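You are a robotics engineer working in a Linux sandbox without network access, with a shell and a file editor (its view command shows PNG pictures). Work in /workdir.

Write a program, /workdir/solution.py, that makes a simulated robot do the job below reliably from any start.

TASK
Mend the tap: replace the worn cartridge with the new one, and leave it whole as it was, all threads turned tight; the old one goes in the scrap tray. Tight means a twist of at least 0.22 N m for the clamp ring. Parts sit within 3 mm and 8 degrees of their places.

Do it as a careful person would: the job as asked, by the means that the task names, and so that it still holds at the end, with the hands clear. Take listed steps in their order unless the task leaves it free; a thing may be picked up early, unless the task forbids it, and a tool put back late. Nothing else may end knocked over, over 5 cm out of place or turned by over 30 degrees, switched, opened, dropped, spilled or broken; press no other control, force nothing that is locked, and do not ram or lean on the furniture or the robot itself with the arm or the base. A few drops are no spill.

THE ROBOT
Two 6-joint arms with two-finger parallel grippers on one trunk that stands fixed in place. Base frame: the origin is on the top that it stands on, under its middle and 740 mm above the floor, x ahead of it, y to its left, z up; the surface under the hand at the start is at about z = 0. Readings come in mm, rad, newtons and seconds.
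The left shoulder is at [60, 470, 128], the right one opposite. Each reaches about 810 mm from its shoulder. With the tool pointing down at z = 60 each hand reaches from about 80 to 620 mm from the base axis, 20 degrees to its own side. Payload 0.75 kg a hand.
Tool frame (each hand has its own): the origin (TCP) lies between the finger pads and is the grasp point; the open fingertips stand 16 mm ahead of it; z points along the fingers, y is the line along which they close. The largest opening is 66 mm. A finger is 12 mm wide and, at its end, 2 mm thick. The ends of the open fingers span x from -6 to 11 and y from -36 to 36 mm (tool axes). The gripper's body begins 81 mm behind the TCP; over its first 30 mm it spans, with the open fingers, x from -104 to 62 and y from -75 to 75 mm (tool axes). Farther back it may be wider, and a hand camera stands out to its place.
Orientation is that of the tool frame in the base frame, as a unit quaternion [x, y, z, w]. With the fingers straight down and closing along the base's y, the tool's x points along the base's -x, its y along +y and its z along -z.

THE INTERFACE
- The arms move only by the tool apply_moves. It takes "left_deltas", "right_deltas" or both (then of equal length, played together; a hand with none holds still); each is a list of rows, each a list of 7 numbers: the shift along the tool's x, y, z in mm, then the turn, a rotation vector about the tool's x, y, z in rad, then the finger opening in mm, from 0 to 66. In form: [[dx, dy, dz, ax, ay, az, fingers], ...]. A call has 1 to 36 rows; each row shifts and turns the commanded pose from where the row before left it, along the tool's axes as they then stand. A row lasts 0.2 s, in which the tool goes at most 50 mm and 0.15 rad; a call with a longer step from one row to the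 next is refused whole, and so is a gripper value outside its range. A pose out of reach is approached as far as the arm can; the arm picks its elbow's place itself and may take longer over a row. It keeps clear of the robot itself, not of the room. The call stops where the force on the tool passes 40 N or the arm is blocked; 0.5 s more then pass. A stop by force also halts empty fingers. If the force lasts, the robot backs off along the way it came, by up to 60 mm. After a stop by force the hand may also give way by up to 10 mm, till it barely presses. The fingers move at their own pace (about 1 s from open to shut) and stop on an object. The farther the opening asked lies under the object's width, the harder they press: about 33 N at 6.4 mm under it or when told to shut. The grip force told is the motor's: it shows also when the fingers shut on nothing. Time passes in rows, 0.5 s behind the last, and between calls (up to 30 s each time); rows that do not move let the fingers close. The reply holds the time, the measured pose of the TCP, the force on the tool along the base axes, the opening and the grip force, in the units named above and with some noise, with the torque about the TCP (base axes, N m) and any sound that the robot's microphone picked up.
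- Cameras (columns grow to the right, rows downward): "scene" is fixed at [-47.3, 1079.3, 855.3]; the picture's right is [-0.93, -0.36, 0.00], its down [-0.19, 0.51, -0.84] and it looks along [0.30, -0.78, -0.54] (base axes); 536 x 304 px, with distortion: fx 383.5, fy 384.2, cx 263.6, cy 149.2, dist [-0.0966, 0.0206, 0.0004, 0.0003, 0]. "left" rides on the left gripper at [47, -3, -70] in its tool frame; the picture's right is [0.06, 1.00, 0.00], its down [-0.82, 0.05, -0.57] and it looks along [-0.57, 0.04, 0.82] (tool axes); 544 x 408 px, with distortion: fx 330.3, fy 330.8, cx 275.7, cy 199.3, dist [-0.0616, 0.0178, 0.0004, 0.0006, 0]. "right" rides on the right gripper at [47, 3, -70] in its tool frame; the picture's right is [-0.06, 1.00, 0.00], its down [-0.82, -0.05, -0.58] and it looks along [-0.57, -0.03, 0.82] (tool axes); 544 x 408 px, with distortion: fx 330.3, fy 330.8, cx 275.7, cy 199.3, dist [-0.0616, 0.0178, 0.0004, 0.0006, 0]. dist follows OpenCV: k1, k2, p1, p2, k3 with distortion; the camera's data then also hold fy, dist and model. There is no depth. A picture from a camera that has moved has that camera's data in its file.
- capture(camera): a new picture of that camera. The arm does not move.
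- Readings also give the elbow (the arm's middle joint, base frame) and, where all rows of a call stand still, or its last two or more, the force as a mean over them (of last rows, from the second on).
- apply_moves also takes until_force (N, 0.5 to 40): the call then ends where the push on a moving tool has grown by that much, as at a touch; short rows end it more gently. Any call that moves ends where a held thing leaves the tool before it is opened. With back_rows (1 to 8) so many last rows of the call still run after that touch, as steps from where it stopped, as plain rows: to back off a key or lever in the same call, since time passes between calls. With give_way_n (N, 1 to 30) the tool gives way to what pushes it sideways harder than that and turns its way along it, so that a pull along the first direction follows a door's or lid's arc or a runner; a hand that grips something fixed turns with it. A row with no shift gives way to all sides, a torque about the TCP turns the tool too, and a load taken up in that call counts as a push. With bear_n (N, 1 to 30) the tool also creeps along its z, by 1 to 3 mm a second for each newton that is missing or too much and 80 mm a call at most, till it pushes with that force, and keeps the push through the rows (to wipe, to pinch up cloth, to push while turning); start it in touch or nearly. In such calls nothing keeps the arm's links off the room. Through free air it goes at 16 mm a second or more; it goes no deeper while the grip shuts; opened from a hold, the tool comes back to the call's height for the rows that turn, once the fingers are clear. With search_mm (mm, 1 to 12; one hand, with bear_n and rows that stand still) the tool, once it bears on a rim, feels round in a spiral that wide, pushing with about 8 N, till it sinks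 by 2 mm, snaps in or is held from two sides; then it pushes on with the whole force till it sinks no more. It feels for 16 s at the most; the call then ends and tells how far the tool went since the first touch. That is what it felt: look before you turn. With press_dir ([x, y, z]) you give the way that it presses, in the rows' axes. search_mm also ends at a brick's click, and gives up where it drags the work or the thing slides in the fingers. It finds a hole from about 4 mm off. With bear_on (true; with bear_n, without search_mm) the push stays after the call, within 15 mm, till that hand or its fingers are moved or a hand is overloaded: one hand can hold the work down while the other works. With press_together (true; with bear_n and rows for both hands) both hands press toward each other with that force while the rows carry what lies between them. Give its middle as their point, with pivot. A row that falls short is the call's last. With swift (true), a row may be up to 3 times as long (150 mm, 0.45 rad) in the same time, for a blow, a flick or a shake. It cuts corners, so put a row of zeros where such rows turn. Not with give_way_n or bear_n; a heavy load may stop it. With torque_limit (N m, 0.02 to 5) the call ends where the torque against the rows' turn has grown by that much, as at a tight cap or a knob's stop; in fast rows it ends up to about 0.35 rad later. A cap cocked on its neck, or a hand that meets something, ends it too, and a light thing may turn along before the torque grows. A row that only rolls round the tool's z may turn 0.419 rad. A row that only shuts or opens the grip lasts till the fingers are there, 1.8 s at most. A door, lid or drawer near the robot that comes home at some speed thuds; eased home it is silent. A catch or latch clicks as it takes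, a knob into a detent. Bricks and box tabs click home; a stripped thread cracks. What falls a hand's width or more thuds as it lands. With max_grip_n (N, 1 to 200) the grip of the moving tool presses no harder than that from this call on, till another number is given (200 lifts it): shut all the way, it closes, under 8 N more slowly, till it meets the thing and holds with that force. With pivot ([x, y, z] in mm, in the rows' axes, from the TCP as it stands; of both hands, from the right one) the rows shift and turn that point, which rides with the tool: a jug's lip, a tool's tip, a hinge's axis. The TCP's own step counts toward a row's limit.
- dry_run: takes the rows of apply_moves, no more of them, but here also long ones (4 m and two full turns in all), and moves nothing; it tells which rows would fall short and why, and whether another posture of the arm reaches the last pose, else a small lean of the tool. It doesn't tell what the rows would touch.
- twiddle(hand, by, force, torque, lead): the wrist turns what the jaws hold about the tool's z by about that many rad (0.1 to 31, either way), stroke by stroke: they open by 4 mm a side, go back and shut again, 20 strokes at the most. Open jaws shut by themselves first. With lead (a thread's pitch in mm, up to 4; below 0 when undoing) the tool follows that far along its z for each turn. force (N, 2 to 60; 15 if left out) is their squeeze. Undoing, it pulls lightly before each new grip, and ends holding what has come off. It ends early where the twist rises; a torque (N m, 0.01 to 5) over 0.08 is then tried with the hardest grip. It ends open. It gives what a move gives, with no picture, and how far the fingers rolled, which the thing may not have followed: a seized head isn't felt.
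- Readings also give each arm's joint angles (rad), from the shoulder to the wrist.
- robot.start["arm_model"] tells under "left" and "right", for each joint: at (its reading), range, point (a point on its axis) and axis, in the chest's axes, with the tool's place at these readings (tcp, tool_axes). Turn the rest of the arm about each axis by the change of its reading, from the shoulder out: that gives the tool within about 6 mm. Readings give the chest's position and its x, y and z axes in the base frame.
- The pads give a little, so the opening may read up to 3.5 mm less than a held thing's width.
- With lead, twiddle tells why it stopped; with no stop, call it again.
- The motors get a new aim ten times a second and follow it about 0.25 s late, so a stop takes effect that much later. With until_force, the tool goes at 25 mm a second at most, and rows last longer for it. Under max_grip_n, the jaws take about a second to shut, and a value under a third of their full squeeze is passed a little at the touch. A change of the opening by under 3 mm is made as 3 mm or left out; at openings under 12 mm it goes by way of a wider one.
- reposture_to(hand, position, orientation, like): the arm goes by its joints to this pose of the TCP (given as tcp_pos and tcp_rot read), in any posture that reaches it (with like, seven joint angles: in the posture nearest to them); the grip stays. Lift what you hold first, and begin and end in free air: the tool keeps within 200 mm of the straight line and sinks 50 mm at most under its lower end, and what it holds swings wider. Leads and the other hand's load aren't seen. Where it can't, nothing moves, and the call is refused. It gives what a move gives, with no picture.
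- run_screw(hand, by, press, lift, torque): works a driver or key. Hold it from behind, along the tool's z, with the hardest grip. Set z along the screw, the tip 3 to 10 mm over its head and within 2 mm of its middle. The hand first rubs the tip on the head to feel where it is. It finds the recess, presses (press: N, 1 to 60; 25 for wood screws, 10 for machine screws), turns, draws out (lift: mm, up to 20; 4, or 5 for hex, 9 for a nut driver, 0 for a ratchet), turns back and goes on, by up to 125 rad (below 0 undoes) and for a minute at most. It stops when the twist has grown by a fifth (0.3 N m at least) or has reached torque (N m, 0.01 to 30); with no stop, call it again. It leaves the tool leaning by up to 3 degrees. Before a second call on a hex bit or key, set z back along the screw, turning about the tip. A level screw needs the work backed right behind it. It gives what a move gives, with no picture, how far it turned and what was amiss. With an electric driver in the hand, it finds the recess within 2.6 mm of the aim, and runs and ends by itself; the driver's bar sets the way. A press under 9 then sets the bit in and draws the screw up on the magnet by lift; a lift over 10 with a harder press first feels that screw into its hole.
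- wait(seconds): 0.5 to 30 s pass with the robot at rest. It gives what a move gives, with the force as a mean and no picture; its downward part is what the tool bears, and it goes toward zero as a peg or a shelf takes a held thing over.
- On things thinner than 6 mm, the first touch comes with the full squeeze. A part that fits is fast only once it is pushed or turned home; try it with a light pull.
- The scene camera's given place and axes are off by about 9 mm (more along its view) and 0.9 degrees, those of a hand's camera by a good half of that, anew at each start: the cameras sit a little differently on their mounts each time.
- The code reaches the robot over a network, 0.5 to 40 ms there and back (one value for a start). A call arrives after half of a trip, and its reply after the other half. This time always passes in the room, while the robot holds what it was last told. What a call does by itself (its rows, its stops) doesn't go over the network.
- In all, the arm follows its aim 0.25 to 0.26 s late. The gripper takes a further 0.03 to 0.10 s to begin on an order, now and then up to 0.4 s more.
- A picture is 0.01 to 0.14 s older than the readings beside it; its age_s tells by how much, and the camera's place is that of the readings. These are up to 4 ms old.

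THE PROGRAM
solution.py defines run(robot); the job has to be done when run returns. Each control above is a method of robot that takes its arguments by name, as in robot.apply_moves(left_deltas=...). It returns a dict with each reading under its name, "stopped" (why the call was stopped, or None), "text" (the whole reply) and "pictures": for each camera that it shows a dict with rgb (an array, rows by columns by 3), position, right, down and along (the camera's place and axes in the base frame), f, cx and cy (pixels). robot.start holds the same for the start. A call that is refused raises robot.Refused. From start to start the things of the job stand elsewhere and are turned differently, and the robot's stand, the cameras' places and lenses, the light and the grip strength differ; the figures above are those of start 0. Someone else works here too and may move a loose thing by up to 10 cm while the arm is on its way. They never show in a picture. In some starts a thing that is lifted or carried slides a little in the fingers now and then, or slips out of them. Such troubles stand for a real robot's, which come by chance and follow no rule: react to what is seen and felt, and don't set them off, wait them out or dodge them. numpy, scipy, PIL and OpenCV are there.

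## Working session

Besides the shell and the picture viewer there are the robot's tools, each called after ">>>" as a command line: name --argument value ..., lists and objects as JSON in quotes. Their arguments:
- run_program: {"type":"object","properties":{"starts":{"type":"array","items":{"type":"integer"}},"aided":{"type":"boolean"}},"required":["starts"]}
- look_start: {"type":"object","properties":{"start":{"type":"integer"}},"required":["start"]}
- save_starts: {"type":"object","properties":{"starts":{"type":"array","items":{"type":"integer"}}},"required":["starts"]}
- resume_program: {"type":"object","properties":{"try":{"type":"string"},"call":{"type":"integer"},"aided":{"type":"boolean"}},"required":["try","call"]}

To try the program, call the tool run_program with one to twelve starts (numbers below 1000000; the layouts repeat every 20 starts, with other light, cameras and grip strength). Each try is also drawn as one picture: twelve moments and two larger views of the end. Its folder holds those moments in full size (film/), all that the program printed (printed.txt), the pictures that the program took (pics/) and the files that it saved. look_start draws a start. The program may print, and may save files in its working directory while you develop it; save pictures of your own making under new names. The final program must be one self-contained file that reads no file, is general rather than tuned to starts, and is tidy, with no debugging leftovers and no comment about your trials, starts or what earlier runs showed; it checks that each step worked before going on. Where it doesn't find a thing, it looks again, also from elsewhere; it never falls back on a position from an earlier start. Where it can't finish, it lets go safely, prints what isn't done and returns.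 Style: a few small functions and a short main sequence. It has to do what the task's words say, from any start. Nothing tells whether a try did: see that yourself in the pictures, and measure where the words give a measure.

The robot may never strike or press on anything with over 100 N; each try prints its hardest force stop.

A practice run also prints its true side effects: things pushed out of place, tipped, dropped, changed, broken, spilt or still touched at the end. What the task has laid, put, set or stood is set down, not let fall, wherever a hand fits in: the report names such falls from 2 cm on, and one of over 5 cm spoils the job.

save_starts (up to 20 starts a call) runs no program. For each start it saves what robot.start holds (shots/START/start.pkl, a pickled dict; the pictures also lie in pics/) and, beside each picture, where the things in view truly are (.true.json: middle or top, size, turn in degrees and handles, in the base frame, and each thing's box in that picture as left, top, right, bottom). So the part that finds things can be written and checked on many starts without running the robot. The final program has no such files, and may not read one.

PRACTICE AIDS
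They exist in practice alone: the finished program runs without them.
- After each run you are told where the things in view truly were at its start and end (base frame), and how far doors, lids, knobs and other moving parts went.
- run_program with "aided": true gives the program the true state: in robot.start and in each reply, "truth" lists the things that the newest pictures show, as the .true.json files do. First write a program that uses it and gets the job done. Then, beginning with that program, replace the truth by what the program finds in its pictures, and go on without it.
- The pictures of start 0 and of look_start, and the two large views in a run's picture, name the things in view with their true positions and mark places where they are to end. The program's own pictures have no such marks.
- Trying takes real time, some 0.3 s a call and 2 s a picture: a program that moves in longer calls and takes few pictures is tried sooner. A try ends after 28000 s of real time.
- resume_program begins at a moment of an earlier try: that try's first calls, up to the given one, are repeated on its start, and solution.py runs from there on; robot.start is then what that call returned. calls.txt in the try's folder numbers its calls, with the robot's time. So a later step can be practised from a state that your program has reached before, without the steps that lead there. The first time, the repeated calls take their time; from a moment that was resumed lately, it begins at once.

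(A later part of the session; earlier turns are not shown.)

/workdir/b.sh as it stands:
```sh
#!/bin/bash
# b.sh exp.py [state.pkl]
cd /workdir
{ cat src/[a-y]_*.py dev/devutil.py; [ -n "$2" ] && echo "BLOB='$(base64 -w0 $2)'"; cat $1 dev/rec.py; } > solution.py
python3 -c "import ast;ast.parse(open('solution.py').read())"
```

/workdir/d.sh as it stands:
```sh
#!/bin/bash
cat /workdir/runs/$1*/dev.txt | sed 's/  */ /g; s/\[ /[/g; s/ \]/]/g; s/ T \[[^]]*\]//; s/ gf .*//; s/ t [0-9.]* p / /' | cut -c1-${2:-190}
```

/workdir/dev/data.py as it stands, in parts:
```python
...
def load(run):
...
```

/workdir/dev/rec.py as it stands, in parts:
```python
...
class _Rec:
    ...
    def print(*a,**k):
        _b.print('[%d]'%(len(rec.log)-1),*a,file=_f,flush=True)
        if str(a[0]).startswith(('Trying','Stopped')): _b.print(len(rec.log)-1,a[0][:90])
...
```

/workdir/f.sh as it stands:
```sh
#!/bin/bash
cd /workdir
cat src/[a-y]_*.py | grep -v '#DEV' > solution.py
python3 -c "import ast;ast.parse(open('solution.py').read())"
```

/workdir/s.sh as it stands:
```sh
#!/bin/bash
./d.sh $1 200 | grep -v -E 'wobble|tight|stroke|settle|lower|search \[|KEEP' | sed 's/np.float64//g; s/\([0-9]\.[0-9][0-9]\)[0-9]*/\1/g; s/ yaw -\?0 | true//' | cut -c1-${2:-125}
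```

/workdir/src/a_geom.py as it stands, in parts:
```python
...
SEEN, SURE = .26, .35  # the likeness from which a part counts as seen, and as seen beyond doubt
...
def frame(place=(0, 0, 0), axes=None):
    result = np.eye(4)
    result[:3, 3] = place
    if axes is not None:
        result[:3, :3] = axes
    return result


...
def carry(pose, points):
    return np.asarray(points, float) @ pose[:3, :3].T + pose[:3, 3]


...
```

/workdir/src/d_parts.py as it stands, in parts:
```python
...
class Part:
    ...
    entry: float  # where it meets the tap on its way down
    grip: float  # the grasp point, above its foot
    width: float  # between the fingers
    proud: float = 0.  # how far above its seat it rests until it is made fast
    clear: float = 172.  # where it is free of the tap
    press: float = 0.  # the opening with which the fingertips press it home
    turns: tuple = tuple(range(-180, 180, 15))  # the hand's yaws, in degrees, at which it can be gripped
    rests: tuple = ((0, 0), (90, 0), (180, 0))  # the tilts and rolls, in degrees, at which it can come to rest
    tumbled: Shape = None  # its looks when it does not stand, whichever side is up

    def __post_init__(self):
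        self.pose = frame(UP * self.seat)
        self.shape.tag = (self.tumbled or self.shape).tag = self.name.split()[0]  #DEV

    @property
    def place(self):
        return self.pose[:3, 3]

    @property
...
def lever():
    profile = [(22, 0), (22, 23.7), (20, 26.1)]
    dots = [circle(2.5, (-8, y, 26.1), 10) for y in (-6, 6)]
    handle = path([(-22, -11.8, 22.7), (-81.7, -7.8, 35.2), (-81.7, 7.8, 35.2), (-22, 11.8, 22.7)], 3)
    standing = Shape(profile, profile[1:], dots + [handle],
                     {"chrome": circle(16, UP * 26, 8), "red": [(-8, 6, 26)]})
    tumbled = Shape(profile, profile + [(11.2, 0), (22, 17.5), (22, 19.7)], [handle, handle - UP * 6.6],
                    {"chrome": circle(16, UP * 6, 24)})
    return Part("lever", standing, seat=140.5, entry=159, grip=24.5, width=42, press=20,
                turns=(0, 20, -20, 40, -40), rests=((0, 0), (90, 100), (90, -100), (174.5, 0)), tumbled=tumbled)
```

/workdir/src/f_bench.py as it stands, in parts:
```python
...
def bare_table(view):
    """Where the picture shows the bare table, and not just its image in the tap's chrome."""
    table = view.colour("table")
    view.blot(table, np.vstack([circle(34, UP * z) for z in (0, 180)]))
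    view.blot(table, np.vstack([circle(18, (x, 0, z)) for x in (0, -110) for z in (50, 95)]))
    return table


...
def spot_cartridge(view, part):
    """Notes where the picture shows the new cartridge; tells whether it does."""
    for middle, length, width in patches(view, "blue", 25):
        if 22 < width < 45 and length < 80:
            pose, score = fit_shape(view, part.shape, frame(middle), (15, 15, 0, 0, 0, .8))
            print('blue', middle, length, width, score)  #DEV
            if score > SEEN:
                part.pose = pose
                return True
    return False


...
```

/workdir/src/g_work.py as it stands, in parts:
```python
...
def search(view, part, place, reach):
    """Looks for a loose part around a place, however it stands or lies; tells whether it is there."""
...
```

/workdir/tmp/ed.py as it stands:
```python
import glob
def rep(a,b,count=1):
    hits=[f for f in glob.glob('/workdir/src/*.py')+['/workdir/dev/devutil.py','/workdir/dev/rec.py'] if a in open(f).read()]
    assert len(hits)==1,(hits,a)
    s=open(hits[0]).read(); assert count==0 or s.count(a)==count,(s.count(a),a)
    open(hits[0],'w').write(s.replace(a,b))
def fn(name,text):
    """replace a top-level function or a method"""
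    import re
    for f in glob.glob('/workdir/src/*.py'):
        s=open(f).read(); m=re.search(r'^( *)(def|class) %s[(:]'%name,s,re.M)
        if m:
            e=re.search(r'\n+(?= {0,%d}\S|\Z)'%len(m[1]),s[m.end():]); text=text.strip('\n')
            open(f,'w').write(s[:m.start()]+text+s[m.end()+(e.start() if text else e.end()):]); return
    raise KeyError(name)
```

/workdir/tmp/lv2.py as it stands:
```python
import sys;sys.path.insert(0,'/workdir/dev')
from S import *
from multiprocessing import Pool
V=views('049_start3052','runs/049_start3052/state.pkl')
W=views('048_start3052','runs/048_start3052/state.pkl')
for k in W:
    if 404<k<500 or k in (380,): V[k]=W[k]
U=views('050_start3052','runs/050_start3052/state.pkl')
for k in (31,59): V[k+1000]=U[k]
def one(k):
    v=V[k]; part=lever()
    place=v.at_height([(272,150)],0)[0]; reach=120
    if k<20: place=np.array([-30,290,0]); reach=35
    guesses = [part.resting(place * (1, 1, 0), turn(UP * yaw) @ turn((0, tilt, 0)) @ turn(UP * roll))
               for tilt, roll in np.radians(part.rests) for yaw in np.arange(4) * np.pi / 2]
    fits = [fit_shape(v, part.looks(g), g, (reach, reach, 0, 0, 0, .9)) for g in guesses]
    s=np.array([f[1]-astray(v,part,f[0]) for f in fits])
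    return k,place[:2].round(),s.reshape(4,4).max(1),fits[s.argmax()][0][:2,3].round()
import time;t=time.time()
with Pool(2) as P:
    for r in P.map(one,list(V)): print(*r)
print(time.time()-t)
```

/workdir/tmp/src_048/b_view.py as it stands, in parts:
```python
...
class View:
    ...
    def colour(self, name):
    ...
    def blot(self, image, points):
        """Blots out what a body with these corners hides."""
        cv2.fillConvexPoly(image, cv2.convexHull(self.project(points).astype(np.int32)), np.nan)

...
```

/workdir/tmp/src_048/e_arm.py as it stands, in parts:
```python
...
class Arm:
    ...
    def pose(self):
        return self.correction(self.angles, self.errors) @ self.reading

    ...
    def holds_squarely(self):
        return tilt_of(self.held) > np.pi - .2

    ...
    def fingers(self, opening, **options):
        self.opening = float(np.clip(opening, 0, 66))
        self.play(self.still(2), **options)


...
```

```bash
cd /workdir && cat runs/0[34]*/dev.txt | grep -E "search [0-9]+ " | python3 -c "
import sys,re,collections,numpy as np
D=collections.defaultdict(list)
for l in sys.stdin:
    m=re.search(r'search (\d+) (\w+) \w (\S+) .*?(ERR \[(.*?)\].*)?$',l.strip())
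    e=np.linalg.norm([float(x) for x in m[5].split()][:2]) if m[5] else 999
    D[(m[2],round(int(m[1])/90)*90,e<15)].append(float(m[3]))
for k in sorted(D): v=np.sort(D[k]); print(k,len(v),v[:12] if k[2] else v[-8:])
"; cd tmp; cat > e94.py <<'E'
from ed import *
fn('astray','''
def astray(view, part, pose):
    """How much it counts against a loose part's pose that other things than table or tray show around it."""
    body = np.zeros_like(view.red)
    view.blot(body, carry(pose, part.shape.hull))
    around = cv2.dilate(np.uint8(np.isnan(body)), np.ones((15, 15))) > np.isnan(body)
    ground = (bare_table(view) + view.colour("red"))[around & (view.rgb.max(-1) > 45)] > 0
    return .5 * max(.8 - ground.sum() / (ground.size + 1), 0)
''')
E
python3 e94.py; cd ..; OMP_NUM_THREADS=1 python3 tmp/lv2.py | awk '{print}' | grep -E "0\.(2[6-9]|[3-9])"
```

```text
('lever', 0, np.False_) 154 [0.19 0.19 0.2  0.2  0.21 0.22 0.23 0.25]
('lever', 0, np.True_) 14 [0.07 0.09 0.12 0.13 0.13 0.14 0.38 0.49 0.58 0.59 0.61 0.61]
('new', 0, np.False_) 64 [0.11 0.11 0.12 0.13 0.13 0.18 0.19 0.2 ]
('new', 0, np.True_) 29 [0.02 0.03 0.08 0.1  0.1  0.1  0.12 0.13 0.13 0.14 0.16 0.16]
('new', 90, np.False_) 23 [-0.04  0.01  0.01  0.02  0.03  0.04  0.06  0.22]
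('new', 90, np.True_) 17 [0.11 0.19 0.3  0.3  0.31 0.31 0.32 0.32 0.32 0.34 0.34 0.34]
('ring', 0, np.True_) 14 [0.54 0.55 0.55 0.56 0.58 0.58 0.58 0.62 0.63 0.63 0.65 0.67]
('ring', 90, np.False_) 1 [0.25]
('ring', 90, np.True_) 26 [0.41 0.41 0.42 0.42 0.43 0.43 0.44 0.45 0.45 0.46 0.48 0.48]
('ring', 180, np.True_) 2 [0.61 0.62]
('shroud', 0, np.True_) 8 [0.48 0.49 0.53 0.54 0.54 0.54 0.58 0.62]
('worn', 0, np.True_) 2 [0.43 0.46]
('worn', 90, np.True_) 2 [0.28 0.31]
6 [-30 290] [0.05 0.25 0.19 0.46] [-37. 283.]
8 [-30 290] [0.09 0.2  0.2  0.48] [-36. 284.]
10 [-30 290] [-0.01  0.16  0.18  0.38] [-37. 284.]
12 [-30 290] [-0.02  0.17  0.17  0.41] [-37. 284.]
380 [ 13. 133.] [0.54 0.05 0.12 0.27] [-29. 128.]
411 [ 34. 110.] [0.03 0.21 0.19 0.29] [75. -2.]
415 [ -69. -100.] [0.13 0.32 0.33 0.22] [ -83. -213.]
419 [129. 112.] [-0.29  0.35  0.24  0.15] [ 57. 217.]
421 [-157.  -42.] [-0.01  0.26  0.    0.11] [-261.  -82.]
423 [-19. 198.] [0.2  0.22 0.23 0.45] [-36. 283.]
425 [203.  79.] [-0.13  0.14  0.33  0.07] [274.  -9.]
429 [ 81. 204.] [0.07 0.26 0.18 0.41] [-35. 283.]
431 [-157. -149.] [0.15 0.31 0.21 0.22] [-193. -248.]
433 [-148.  164.] [0.21 0.24 0.2  0.37] [-36. 281.]
435 [220. 175.] [-0.26 -0.12 -0.15 -0.08] [132. 293.]
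437 [ 29. 315.] [0.11 0.15 0.22 0.54] [-36. 285.]
439 [137. 319.] [-0.34  0.18  0.14 -0.01] [ 78. 291.]
441 [279. 273.] [-0.3  -0.14 -0.09 -0.21] [218. 396.]
450 [-29. 462.] [0.09 0.27 0.16 0.15] [-143.  494.]
452 [276. 385.] [-0.26 -0.08 -0.02 -0.11] [286. 513.]
461 [ -14. -315.] [0.15 0.18 0.29 0.11] [ -86. -304.]
469 [ -20. -209.] [0.14 0.27 0.29 0.15] [ -83. -294.]
473 [-110. -368.] [0.12 0.18 0.28 0.11] [ -97. -480.]
477 [-117. -160.] [0.15 0.19 0.33 0.16] [ -82. -295.]
489 [-121.  -64.] [0.08 0.27 0.3  0.24] [ -61. -190.]
1031 [ 11. 148.] [-0.06  0.44  0.18  0.32] [-24. 134.]
1059 [ 13. 147.] [0.56 0.21 0.22 0.31] [-33. 133.]
```

```bash
cd /workdir/tmp && cat > e95.py <<'E'
from ed import *
rep('''    tumbled: Shape = None  # its looks when it does not stand, whichever side is up
''','''    tumbled: Shape = None  # its looks when it does not stand, whichever side is up
    found: float = SEEN  # the likeness at which a search for it ends
''')
rep('''width=42, press=20,
                turns''','''width=42, press=20, found=SURE,
                turns''')
rep('''    if score > SEEN:
        part.pose = pose
    return score > SEEN
''','''    if score > part.found:
        part.pose = pose
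    return score > part.found
''')
E
python3 e95.py; cd ..; cat > dev/drop.py <<'E'
VERB=True
DROPS={'lever':1,'shroud':1}
_travel=travel
_rng=[None]
def travel(bench,arm,goal):
    if _rng[0] is None: _rng[0]=np.random.default_rng(int(abs(arm.errors[0]*1000)))
    r=_rng[0]; n=arm.load.name.split()[0] if arm.load else None
    if n and DROPS.get(n) and arm.holds_squarely() and np.linalg.norm(goal[:2,3]-arm.place[:2])>70 and (r.random()<.5 or np.hypot(*goal[:2,3])<15):
        DROPS[n]-=1
        a,b=sorted([arm.pose,goal],key=lambda p:np.hypot(*p[:2,3]))
        s=r.uniform(.1,.7); p=a[:3,3]+s*(b[:3,3]-a[:3,3]); p[2]=a[2,3]+5
        _travel(bench,arm,frame(p,arm.pose[:3,:3]))
        print('DROP',n,p); load,arm.load=arm.load,None
        arm.fingers(66); arm.load=load; arm.fingers(0)
    _travel(bench,arm,goal)
E
./b.sh dev/drop.py
```

```text
(no output)
```

>>> run_program --starts '[167,168,169,170,171,172,173,174]' --aided true

```text
start 167: the program ran to its end; ended at 1958 s after 855 calls; force stops 0; side effects: none; picture: runs/051_start167/film.png
truly, at the start (base frame, mm): new cartridge middle [218.0, -82.0, 33.0], turned -178.0 degrees; tap lever middle [220.0, 100.0, 157.0], turned -90.0 degrees; chrome shroud middle [250.0, 100.0, 115.0], turned -90.0 degrees; scrap tray top [257.0, -230.0, 4.0], turned -122.0 degrees; leaflet middle [486.0, 223.0, 133.0], turned -109.0 degrees; scrap tray middle [257.0, -230.0, 13.0], turned -122.0 degrees
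truly, at the end (base frame, mm): new cartridge middle [248.0, 100.0, 125.0], turned -91.0 degrees; tap lever middle [189.0, 229.0, 18.0], turned -90.0 degrees; clamp ring middle [250.0, 100.0, 115.0], turned -107.0 degrees; chrome shroud middle [104.0, 32.0, 25.0], turned -75.0 degrees; worn cartridge middle [253.0, -232.0, 37.0], turned -119.0 degrees; scrap tray top [257.0, -230.0, 4.0], turned -122.0 degrees; scrap tray middle [257.0, -230.0, 13.0], turned -122.0 degrees; leaflet middle [486.0, 223.0, 133.0], turned -109.0 degrees
354 Trying again: the shroud is slipping from the fingers.
434 Trying again: the shroud does not go on.
525 Trying again: the shroud does not go on.
560 Trying again: the hand does not get to the shroud.
643 Trying again: the shroud does not go on.
735 Trying again: the shroud does not go on.
767 Trying again: the hand does not get to the shroud.
841 Trying again: the shroud has not snapped home.
852 Trying again: the shroud does not show on the tap.
852 Stopped, as the shroud could not be brought to its place. Not done:

start 168: the program ran to its end; ended at 1432 s after 692 calls; force stops 0; side effects: none; picture: runs/051_start168/film.png
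truly, at the start (base frame, mm): new cartridge middle [285.0, -36.0, 33.0], turned 162.0 degrees; tap lever middle [220.0, 100.0, 157.0], turned -90.0 degrees; chrome shroud middle [250.0, 100.0, 115.0], turned -90.0 degrees; scrap tray top [137.0, -86.0, 4.0], turned 25.0 degrees; leaflet middle [480.0, 394.0, 133.0], turned -82.0 degrees
truly, at the end (base frame, mm): tap lever middle [220.0, 101.0, 157.0], turned -91.0 degrees; chrome shroud middle [250.0, 100.0, 115.0], turned 155.0 degrees; worn cartridge middle [138.0, -88.0, 37.0], turned -90.0 degrees; scrap tray top [137.0, -86.0, 4.0], turned 25.0 degrees; scrap tray middle [137.0, -86.0, 13.0], turned 25.0 degrees; leaflet middle [480.0, 394.0, 133.0], turned -82.0 degrees
358 Trying again: the shroud is slipping from the fingers.
372 Trying again: the shroud is no longer where it was.
385 Trying again: the shroud is no longer where it was.
407 Trying again: the hand does not get to the shroud.
427 Trying again: the hand does not get to the shroud.
451 Trying again: the hand does not get to the shroud.
576 Trying again: the lever is slipping from the fingers.

start 169: the program ran to its end; ended at 1365 s after 677 calls; force stops 0; side effects: none; picture: runs/051_start169/film.png
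truly, at the start (base frame, mm): new cartridge middle [172.0, -9.0, 33.0], turned 156.0 degrees; tap lever middle [320.0, 100.0, 157.0], turned -90.0 degrees; chrome shroud middle [350.0, 100.0, 115.0], turned -90.0 degrees; scrap tray top [293.0, -173.0, 4.0], turned 176.0 degrees; scrap tray middle [293.0, -173.0, 13.0], turned 176.0 degrees; leaflet middle [683.0, 271.0, 133.0], turned -92.0 degrees
truly, at the end (base frame, mm): tap lever middle [320.0, 100.0, 158.0], turned -90.0 degrees; chrome shroud middle [350.0, 100.0, 115.0], turned -172.0 degrees; worn cartridge middle [293.0, -174.0, 37.0], turned -89.0 degrees; scrap tray top [293.0, -173.0, 4.0], turned 176.0 degrees; scrap tray middle [293.0, -173.0, 13.0], turned 176.0 degrees
67 Trying again: the lever is slipping from the fingers.
118 Trying again: the shroud is slipping from the fingers.
150 Trying again: the lever stood too close to the shroud.
186 Trying again: the lever stood too close to the shroud.
200 Trying again: the left arm did not get there: it fell short.
228 Trying again: the shroud is no longer where it was.
243 Trying again: the shroud is no longer where it was.
306 Trying again: the lever stood too close to the shroud.

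start 170: the program ran to its end; ended at 2181 s after 640 calls; force stops 0; side effects: none; picture: runs/051_start170/film.png
truly, at the start (base frame, mm): new cartridge middle [245.0, -16.0, 33.0], turned -164.0 degrees; tap lever middle [220.0, 100.0, 157.0], turned -90.0 degrees; chrome shroud middle [250.0, 100.0, 115.0], turned -90.0 degrees; scrap tray top [156.0, -208.0, 4.0], turned -62.0 degrees; leaflet middle [547.0, 250.0, 133.0], turned -94.0 degrees; scrap tray middle [156.0, -208.0, 13.0], turned -62.0 degrees
truly, at the end (base frame, mm): new cartridge middle [245.0, -16.0, 33.0], turned -164.0 degrees; tap lever middle [159.0, 245.0, 18.0], turned 120.0 degrees; clamp ring middle [250.0, 100.0, 115.0], turned -90.0 degrees; chrome shroud middle [12.0, 269.0, 23.0], turned 80.0 degrees; worn cartridge middle [248.0, 100.0, 125.0], turned -90.0 degrees; scrap tray top [156.0, -208.0, 4.0], turned -62.0 degrees; scrap tray middle [156.0, -208.0, 13.0], turned -62.0 degrees; leaflet middle [550.0, 250.0, 133.0], turned -94.0 degrees
65 Trying again: the lever is slipping from the fingers.
207 Trying again: the shroud is slipping from the fingers.
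240 Trying again: the lever stood too close to the shroud.
301 Trying again: the lever stood too close to the shroud.
361 Trying again: the lever stood too close to the shroud.
395 Trying again: the lever stood too close to the shroud.
476 Trying again: the lever stood too close to the shroud.
511 Trying again: the lever stood too close to the shroud.
593 Trying again: the left hand does not find the shroud.
637 Trying again: the right hand does not find the shroud.
637 Stopped, as the right hand does not find the shroud. Not done:

start 171: the program ran to its end; ended at 1357 s after 676 calls; force stops 0; side effects: none; picture: runs/051_start171/film.png
truly, at the start (base frame, mm): new cartridge middle [207.0, -163.0, 33.0], turned 180.0 degrees; tap lever middle [170.0, 0.0, 157.0], turned -90.0 degrees; chrome shroud middle [200.0, 0.0, 115.0], turned -90.0 degrees; scrap tray top [39.0, -234.0, 4.0], turned 12.0 degrees; leaflet middle [391.0, 172.0, 133.0], turned -86.0 degrees; scrap tray middle [39.0, -234.0, 13.0], turned 12.0 degrees
truly, at the end (base frame, mm): tap lever middle [170.0, -1.0, 157.0], turned -89.0 degrees; chrome shroud middle [200.0, 0.0, 115.0], turned 136.0 degrees; worn cartridge middle [43.0, -237.0, 37.0], turned -60.0 degrees; scrap tray top [39.0, -234.0, 4.0], turned 12.0 degrees; leaflet middle [391.0, 172.0, 133.0], turned -86.0 degrees; scrap tray middle [39.0, -234.0, 13.0], turned 12.0 degrees
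378 Trying again: the shroud is slipping from the fingers.
410 Trying again: the lever is slipping from the fingers.
446 Trying again: the lever stood too close to the shroud.
469 Trying again: the shroud is no longer where it was.
496 Trying again: the hand does not get to the shroud.

start 172: the program ran to its end; ended at 2564 s after 810 calls; force stops 0; side effects: none; picture: runs/051_start172/film.png
truly, at the start (base frame, mm): new cartridge middle [72.0, 73.0, 33.0], turned -47.0 degrees; tap lever middle [270.0, 100.0, 157.0], turned -90.0 degrees; chrome shroud middle [300.0, 100.0, 115.0], turned -90.0 degrees; scrap tray top [166.0, -187.0, 4.0], turned -70.0 degrees; leaflet middle [466.0, 373.0, 133.0], turned -82.0 degrees; scrap tray middle [166.0, -187.0, 13.0], turned -70.0 degrees
truly, at the end (base frame, mm): tap lever middle [270.0, 100.0, 157.0], turned -90.0 degrees; chrome shroud middle [300.0, 100.0, 115.0], turned -179.0 degrees; worn cartridge middle [167.0, -187.0, 37.0], turned -89.0 degrees; scrap tray top [166.0, -187.0, 4.0], turned -70.0 degrees; scrap tray middle [166.0, -187.0, 13.0], turned -70.0 degrees; leaflet middle [545.0, 366.0, 133.0], turned -71.0 degrees
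98 Trying again: the lever is slipping from the fingers.
148 Trying again: the left hand does not find the lever.
182 Trying again: the right hand does not find the lever.
246 Trying again: the left hand does not find the lever.
286 Trying again: the right hand does not find the lever.
367 Trying again: the shroud is slipping from the fingers.
403 Trying again: the lever stood too close to the shroud.
436 Trying again: the lever stood too close to the shroud.

start 173: the program ran to its end; ended at 2113 s after 694 calls; force stops 0; side effects: none; picture: runs/051_start173/film.png
truly, at the start (base frame, mm): new cartridge middle [275.0, 117.0, 33.0], turned 7.0 degrees; tap lever middle [270.0, 0.0, 157.0], turned -90.0 degrees; chrome shroud middle [300.0, 0.0, 115.0], turned -90.0 degrees; scrap tray top [193.0, -197.0, 4.0], turned -51.0 degrees; scrap tray middle [193.0, -197.0, 13.0], turned -51.0 degrees; leaflet middle [547.0, 147.0, 133.0], turned -97.0 degrees
truly, at the end (base frame, mm): new cartridge middle [298.0, 234.0, 14.0], turned -151.0 degrees; tap lever middle [262.0, 208.0, 19.0], turned 120.0 degrees; clamp ring middle [200.0, 106.0, 17.0], turned -133.0 degrees; chrome shroud middle [300.0, 128.0, 23.0], turned -35.0 degrees; worn cartridge middle [192.0, -200.0, 37.0], turned -89.0 degrees; scrap tray top [193.0, -197.0, 4.0], turned -51.0 degrees; scrap tray middle [193.0, -197.0, 13.0], turned -51.0 degrees; leaflet middle [547.0, 147.0, 133.0], turned -97.0 degrees
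68 Trying again: the lever is slipping from the fingers.
115 Trying again: the shroud is slipping from the fingers.
195 Trying again: the left hand does not find the new cartridge.
415 Trying again: the right hand does not find the new cartridge.
464 Trying again: the left hand does not find the new cartridge.
507 Trying again: the right hand does not find the new cartridge.
556 Trying again: the left hand does not find the new cartridge.
599 Trying again: the right hand does not find the new cartridge.
648 Trying again: the left hand does not find the new cartridge.
691 Trying again: the right hand does not find the new cartridge.
691 Stopped, as the right hand does not find the new cartridge. Not done:

start 174: the program ran to its end; ended at 2591 s after 1165 calls; force stops 0; side effects: none; picture: runs/051_start174/film.png
truly, at the start (base frame, mm): new cartridge middle [137.0, -153.0, 33.0], turned 92.0 degrees; tap lever middle [220.0, 100.0, 157.0], turned -90.0 degrees; chrome shroud middle [250.0, 100.0, 115.0], turned -90.0 degrees; scrap tray top [272.0, -130.0, 4.0], turned -54.0 degrees; leaflet middle [390.0, 371.0, 133.0], turned -73.0 degrees; scrap tray middle [272.0, -130.0, 13.0], turned -54.0 degrees
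truly, at the end (base frame, mm): new cartridge middle [249.0, 100.0, 125.0], turned -89.0 degrees; tap lever middle [188.0, 231.0, 18.0], turned -91.0 degrees; clamp ring middle [250.0, 100.0, 115.0], turned -165.0 degrees; chrome shroud middle [229.0, 323.0, 25.0], turned 151.0 degrees; worn cartridge middle [272.0, -130.0, 37.0], turned -88.0 degrees; scrap tray top [272.0, -130.0, 4.0], turned -54.0 degrees; leaflet middle [390.0, 371.0, 133.0], turned -73.0 degrees; scrap tray middle [272.0, -130.0, 13.0], turned -54.0 degrees
357 Trying again: the shroud is slipping from the fingers.
528 Trying again: the shroud does not come to stand within reach.
674 Trying again: the shroud does not come to stand within reach.
819 Trying again: the shroud does not come to stand within reach.
975 Trying again: the shroud does not come to stand within reach.
986 Trying again: the shroud is no longer where it was.
997 Trying again: the shroud is no longer where it was.
1008 Trying again: the shroud is no longer where it was.
1162 Trying again: the shroud does not come to stand within reach.
1162 Stopped, as the shroud could not be brought to its place. Not done:
```

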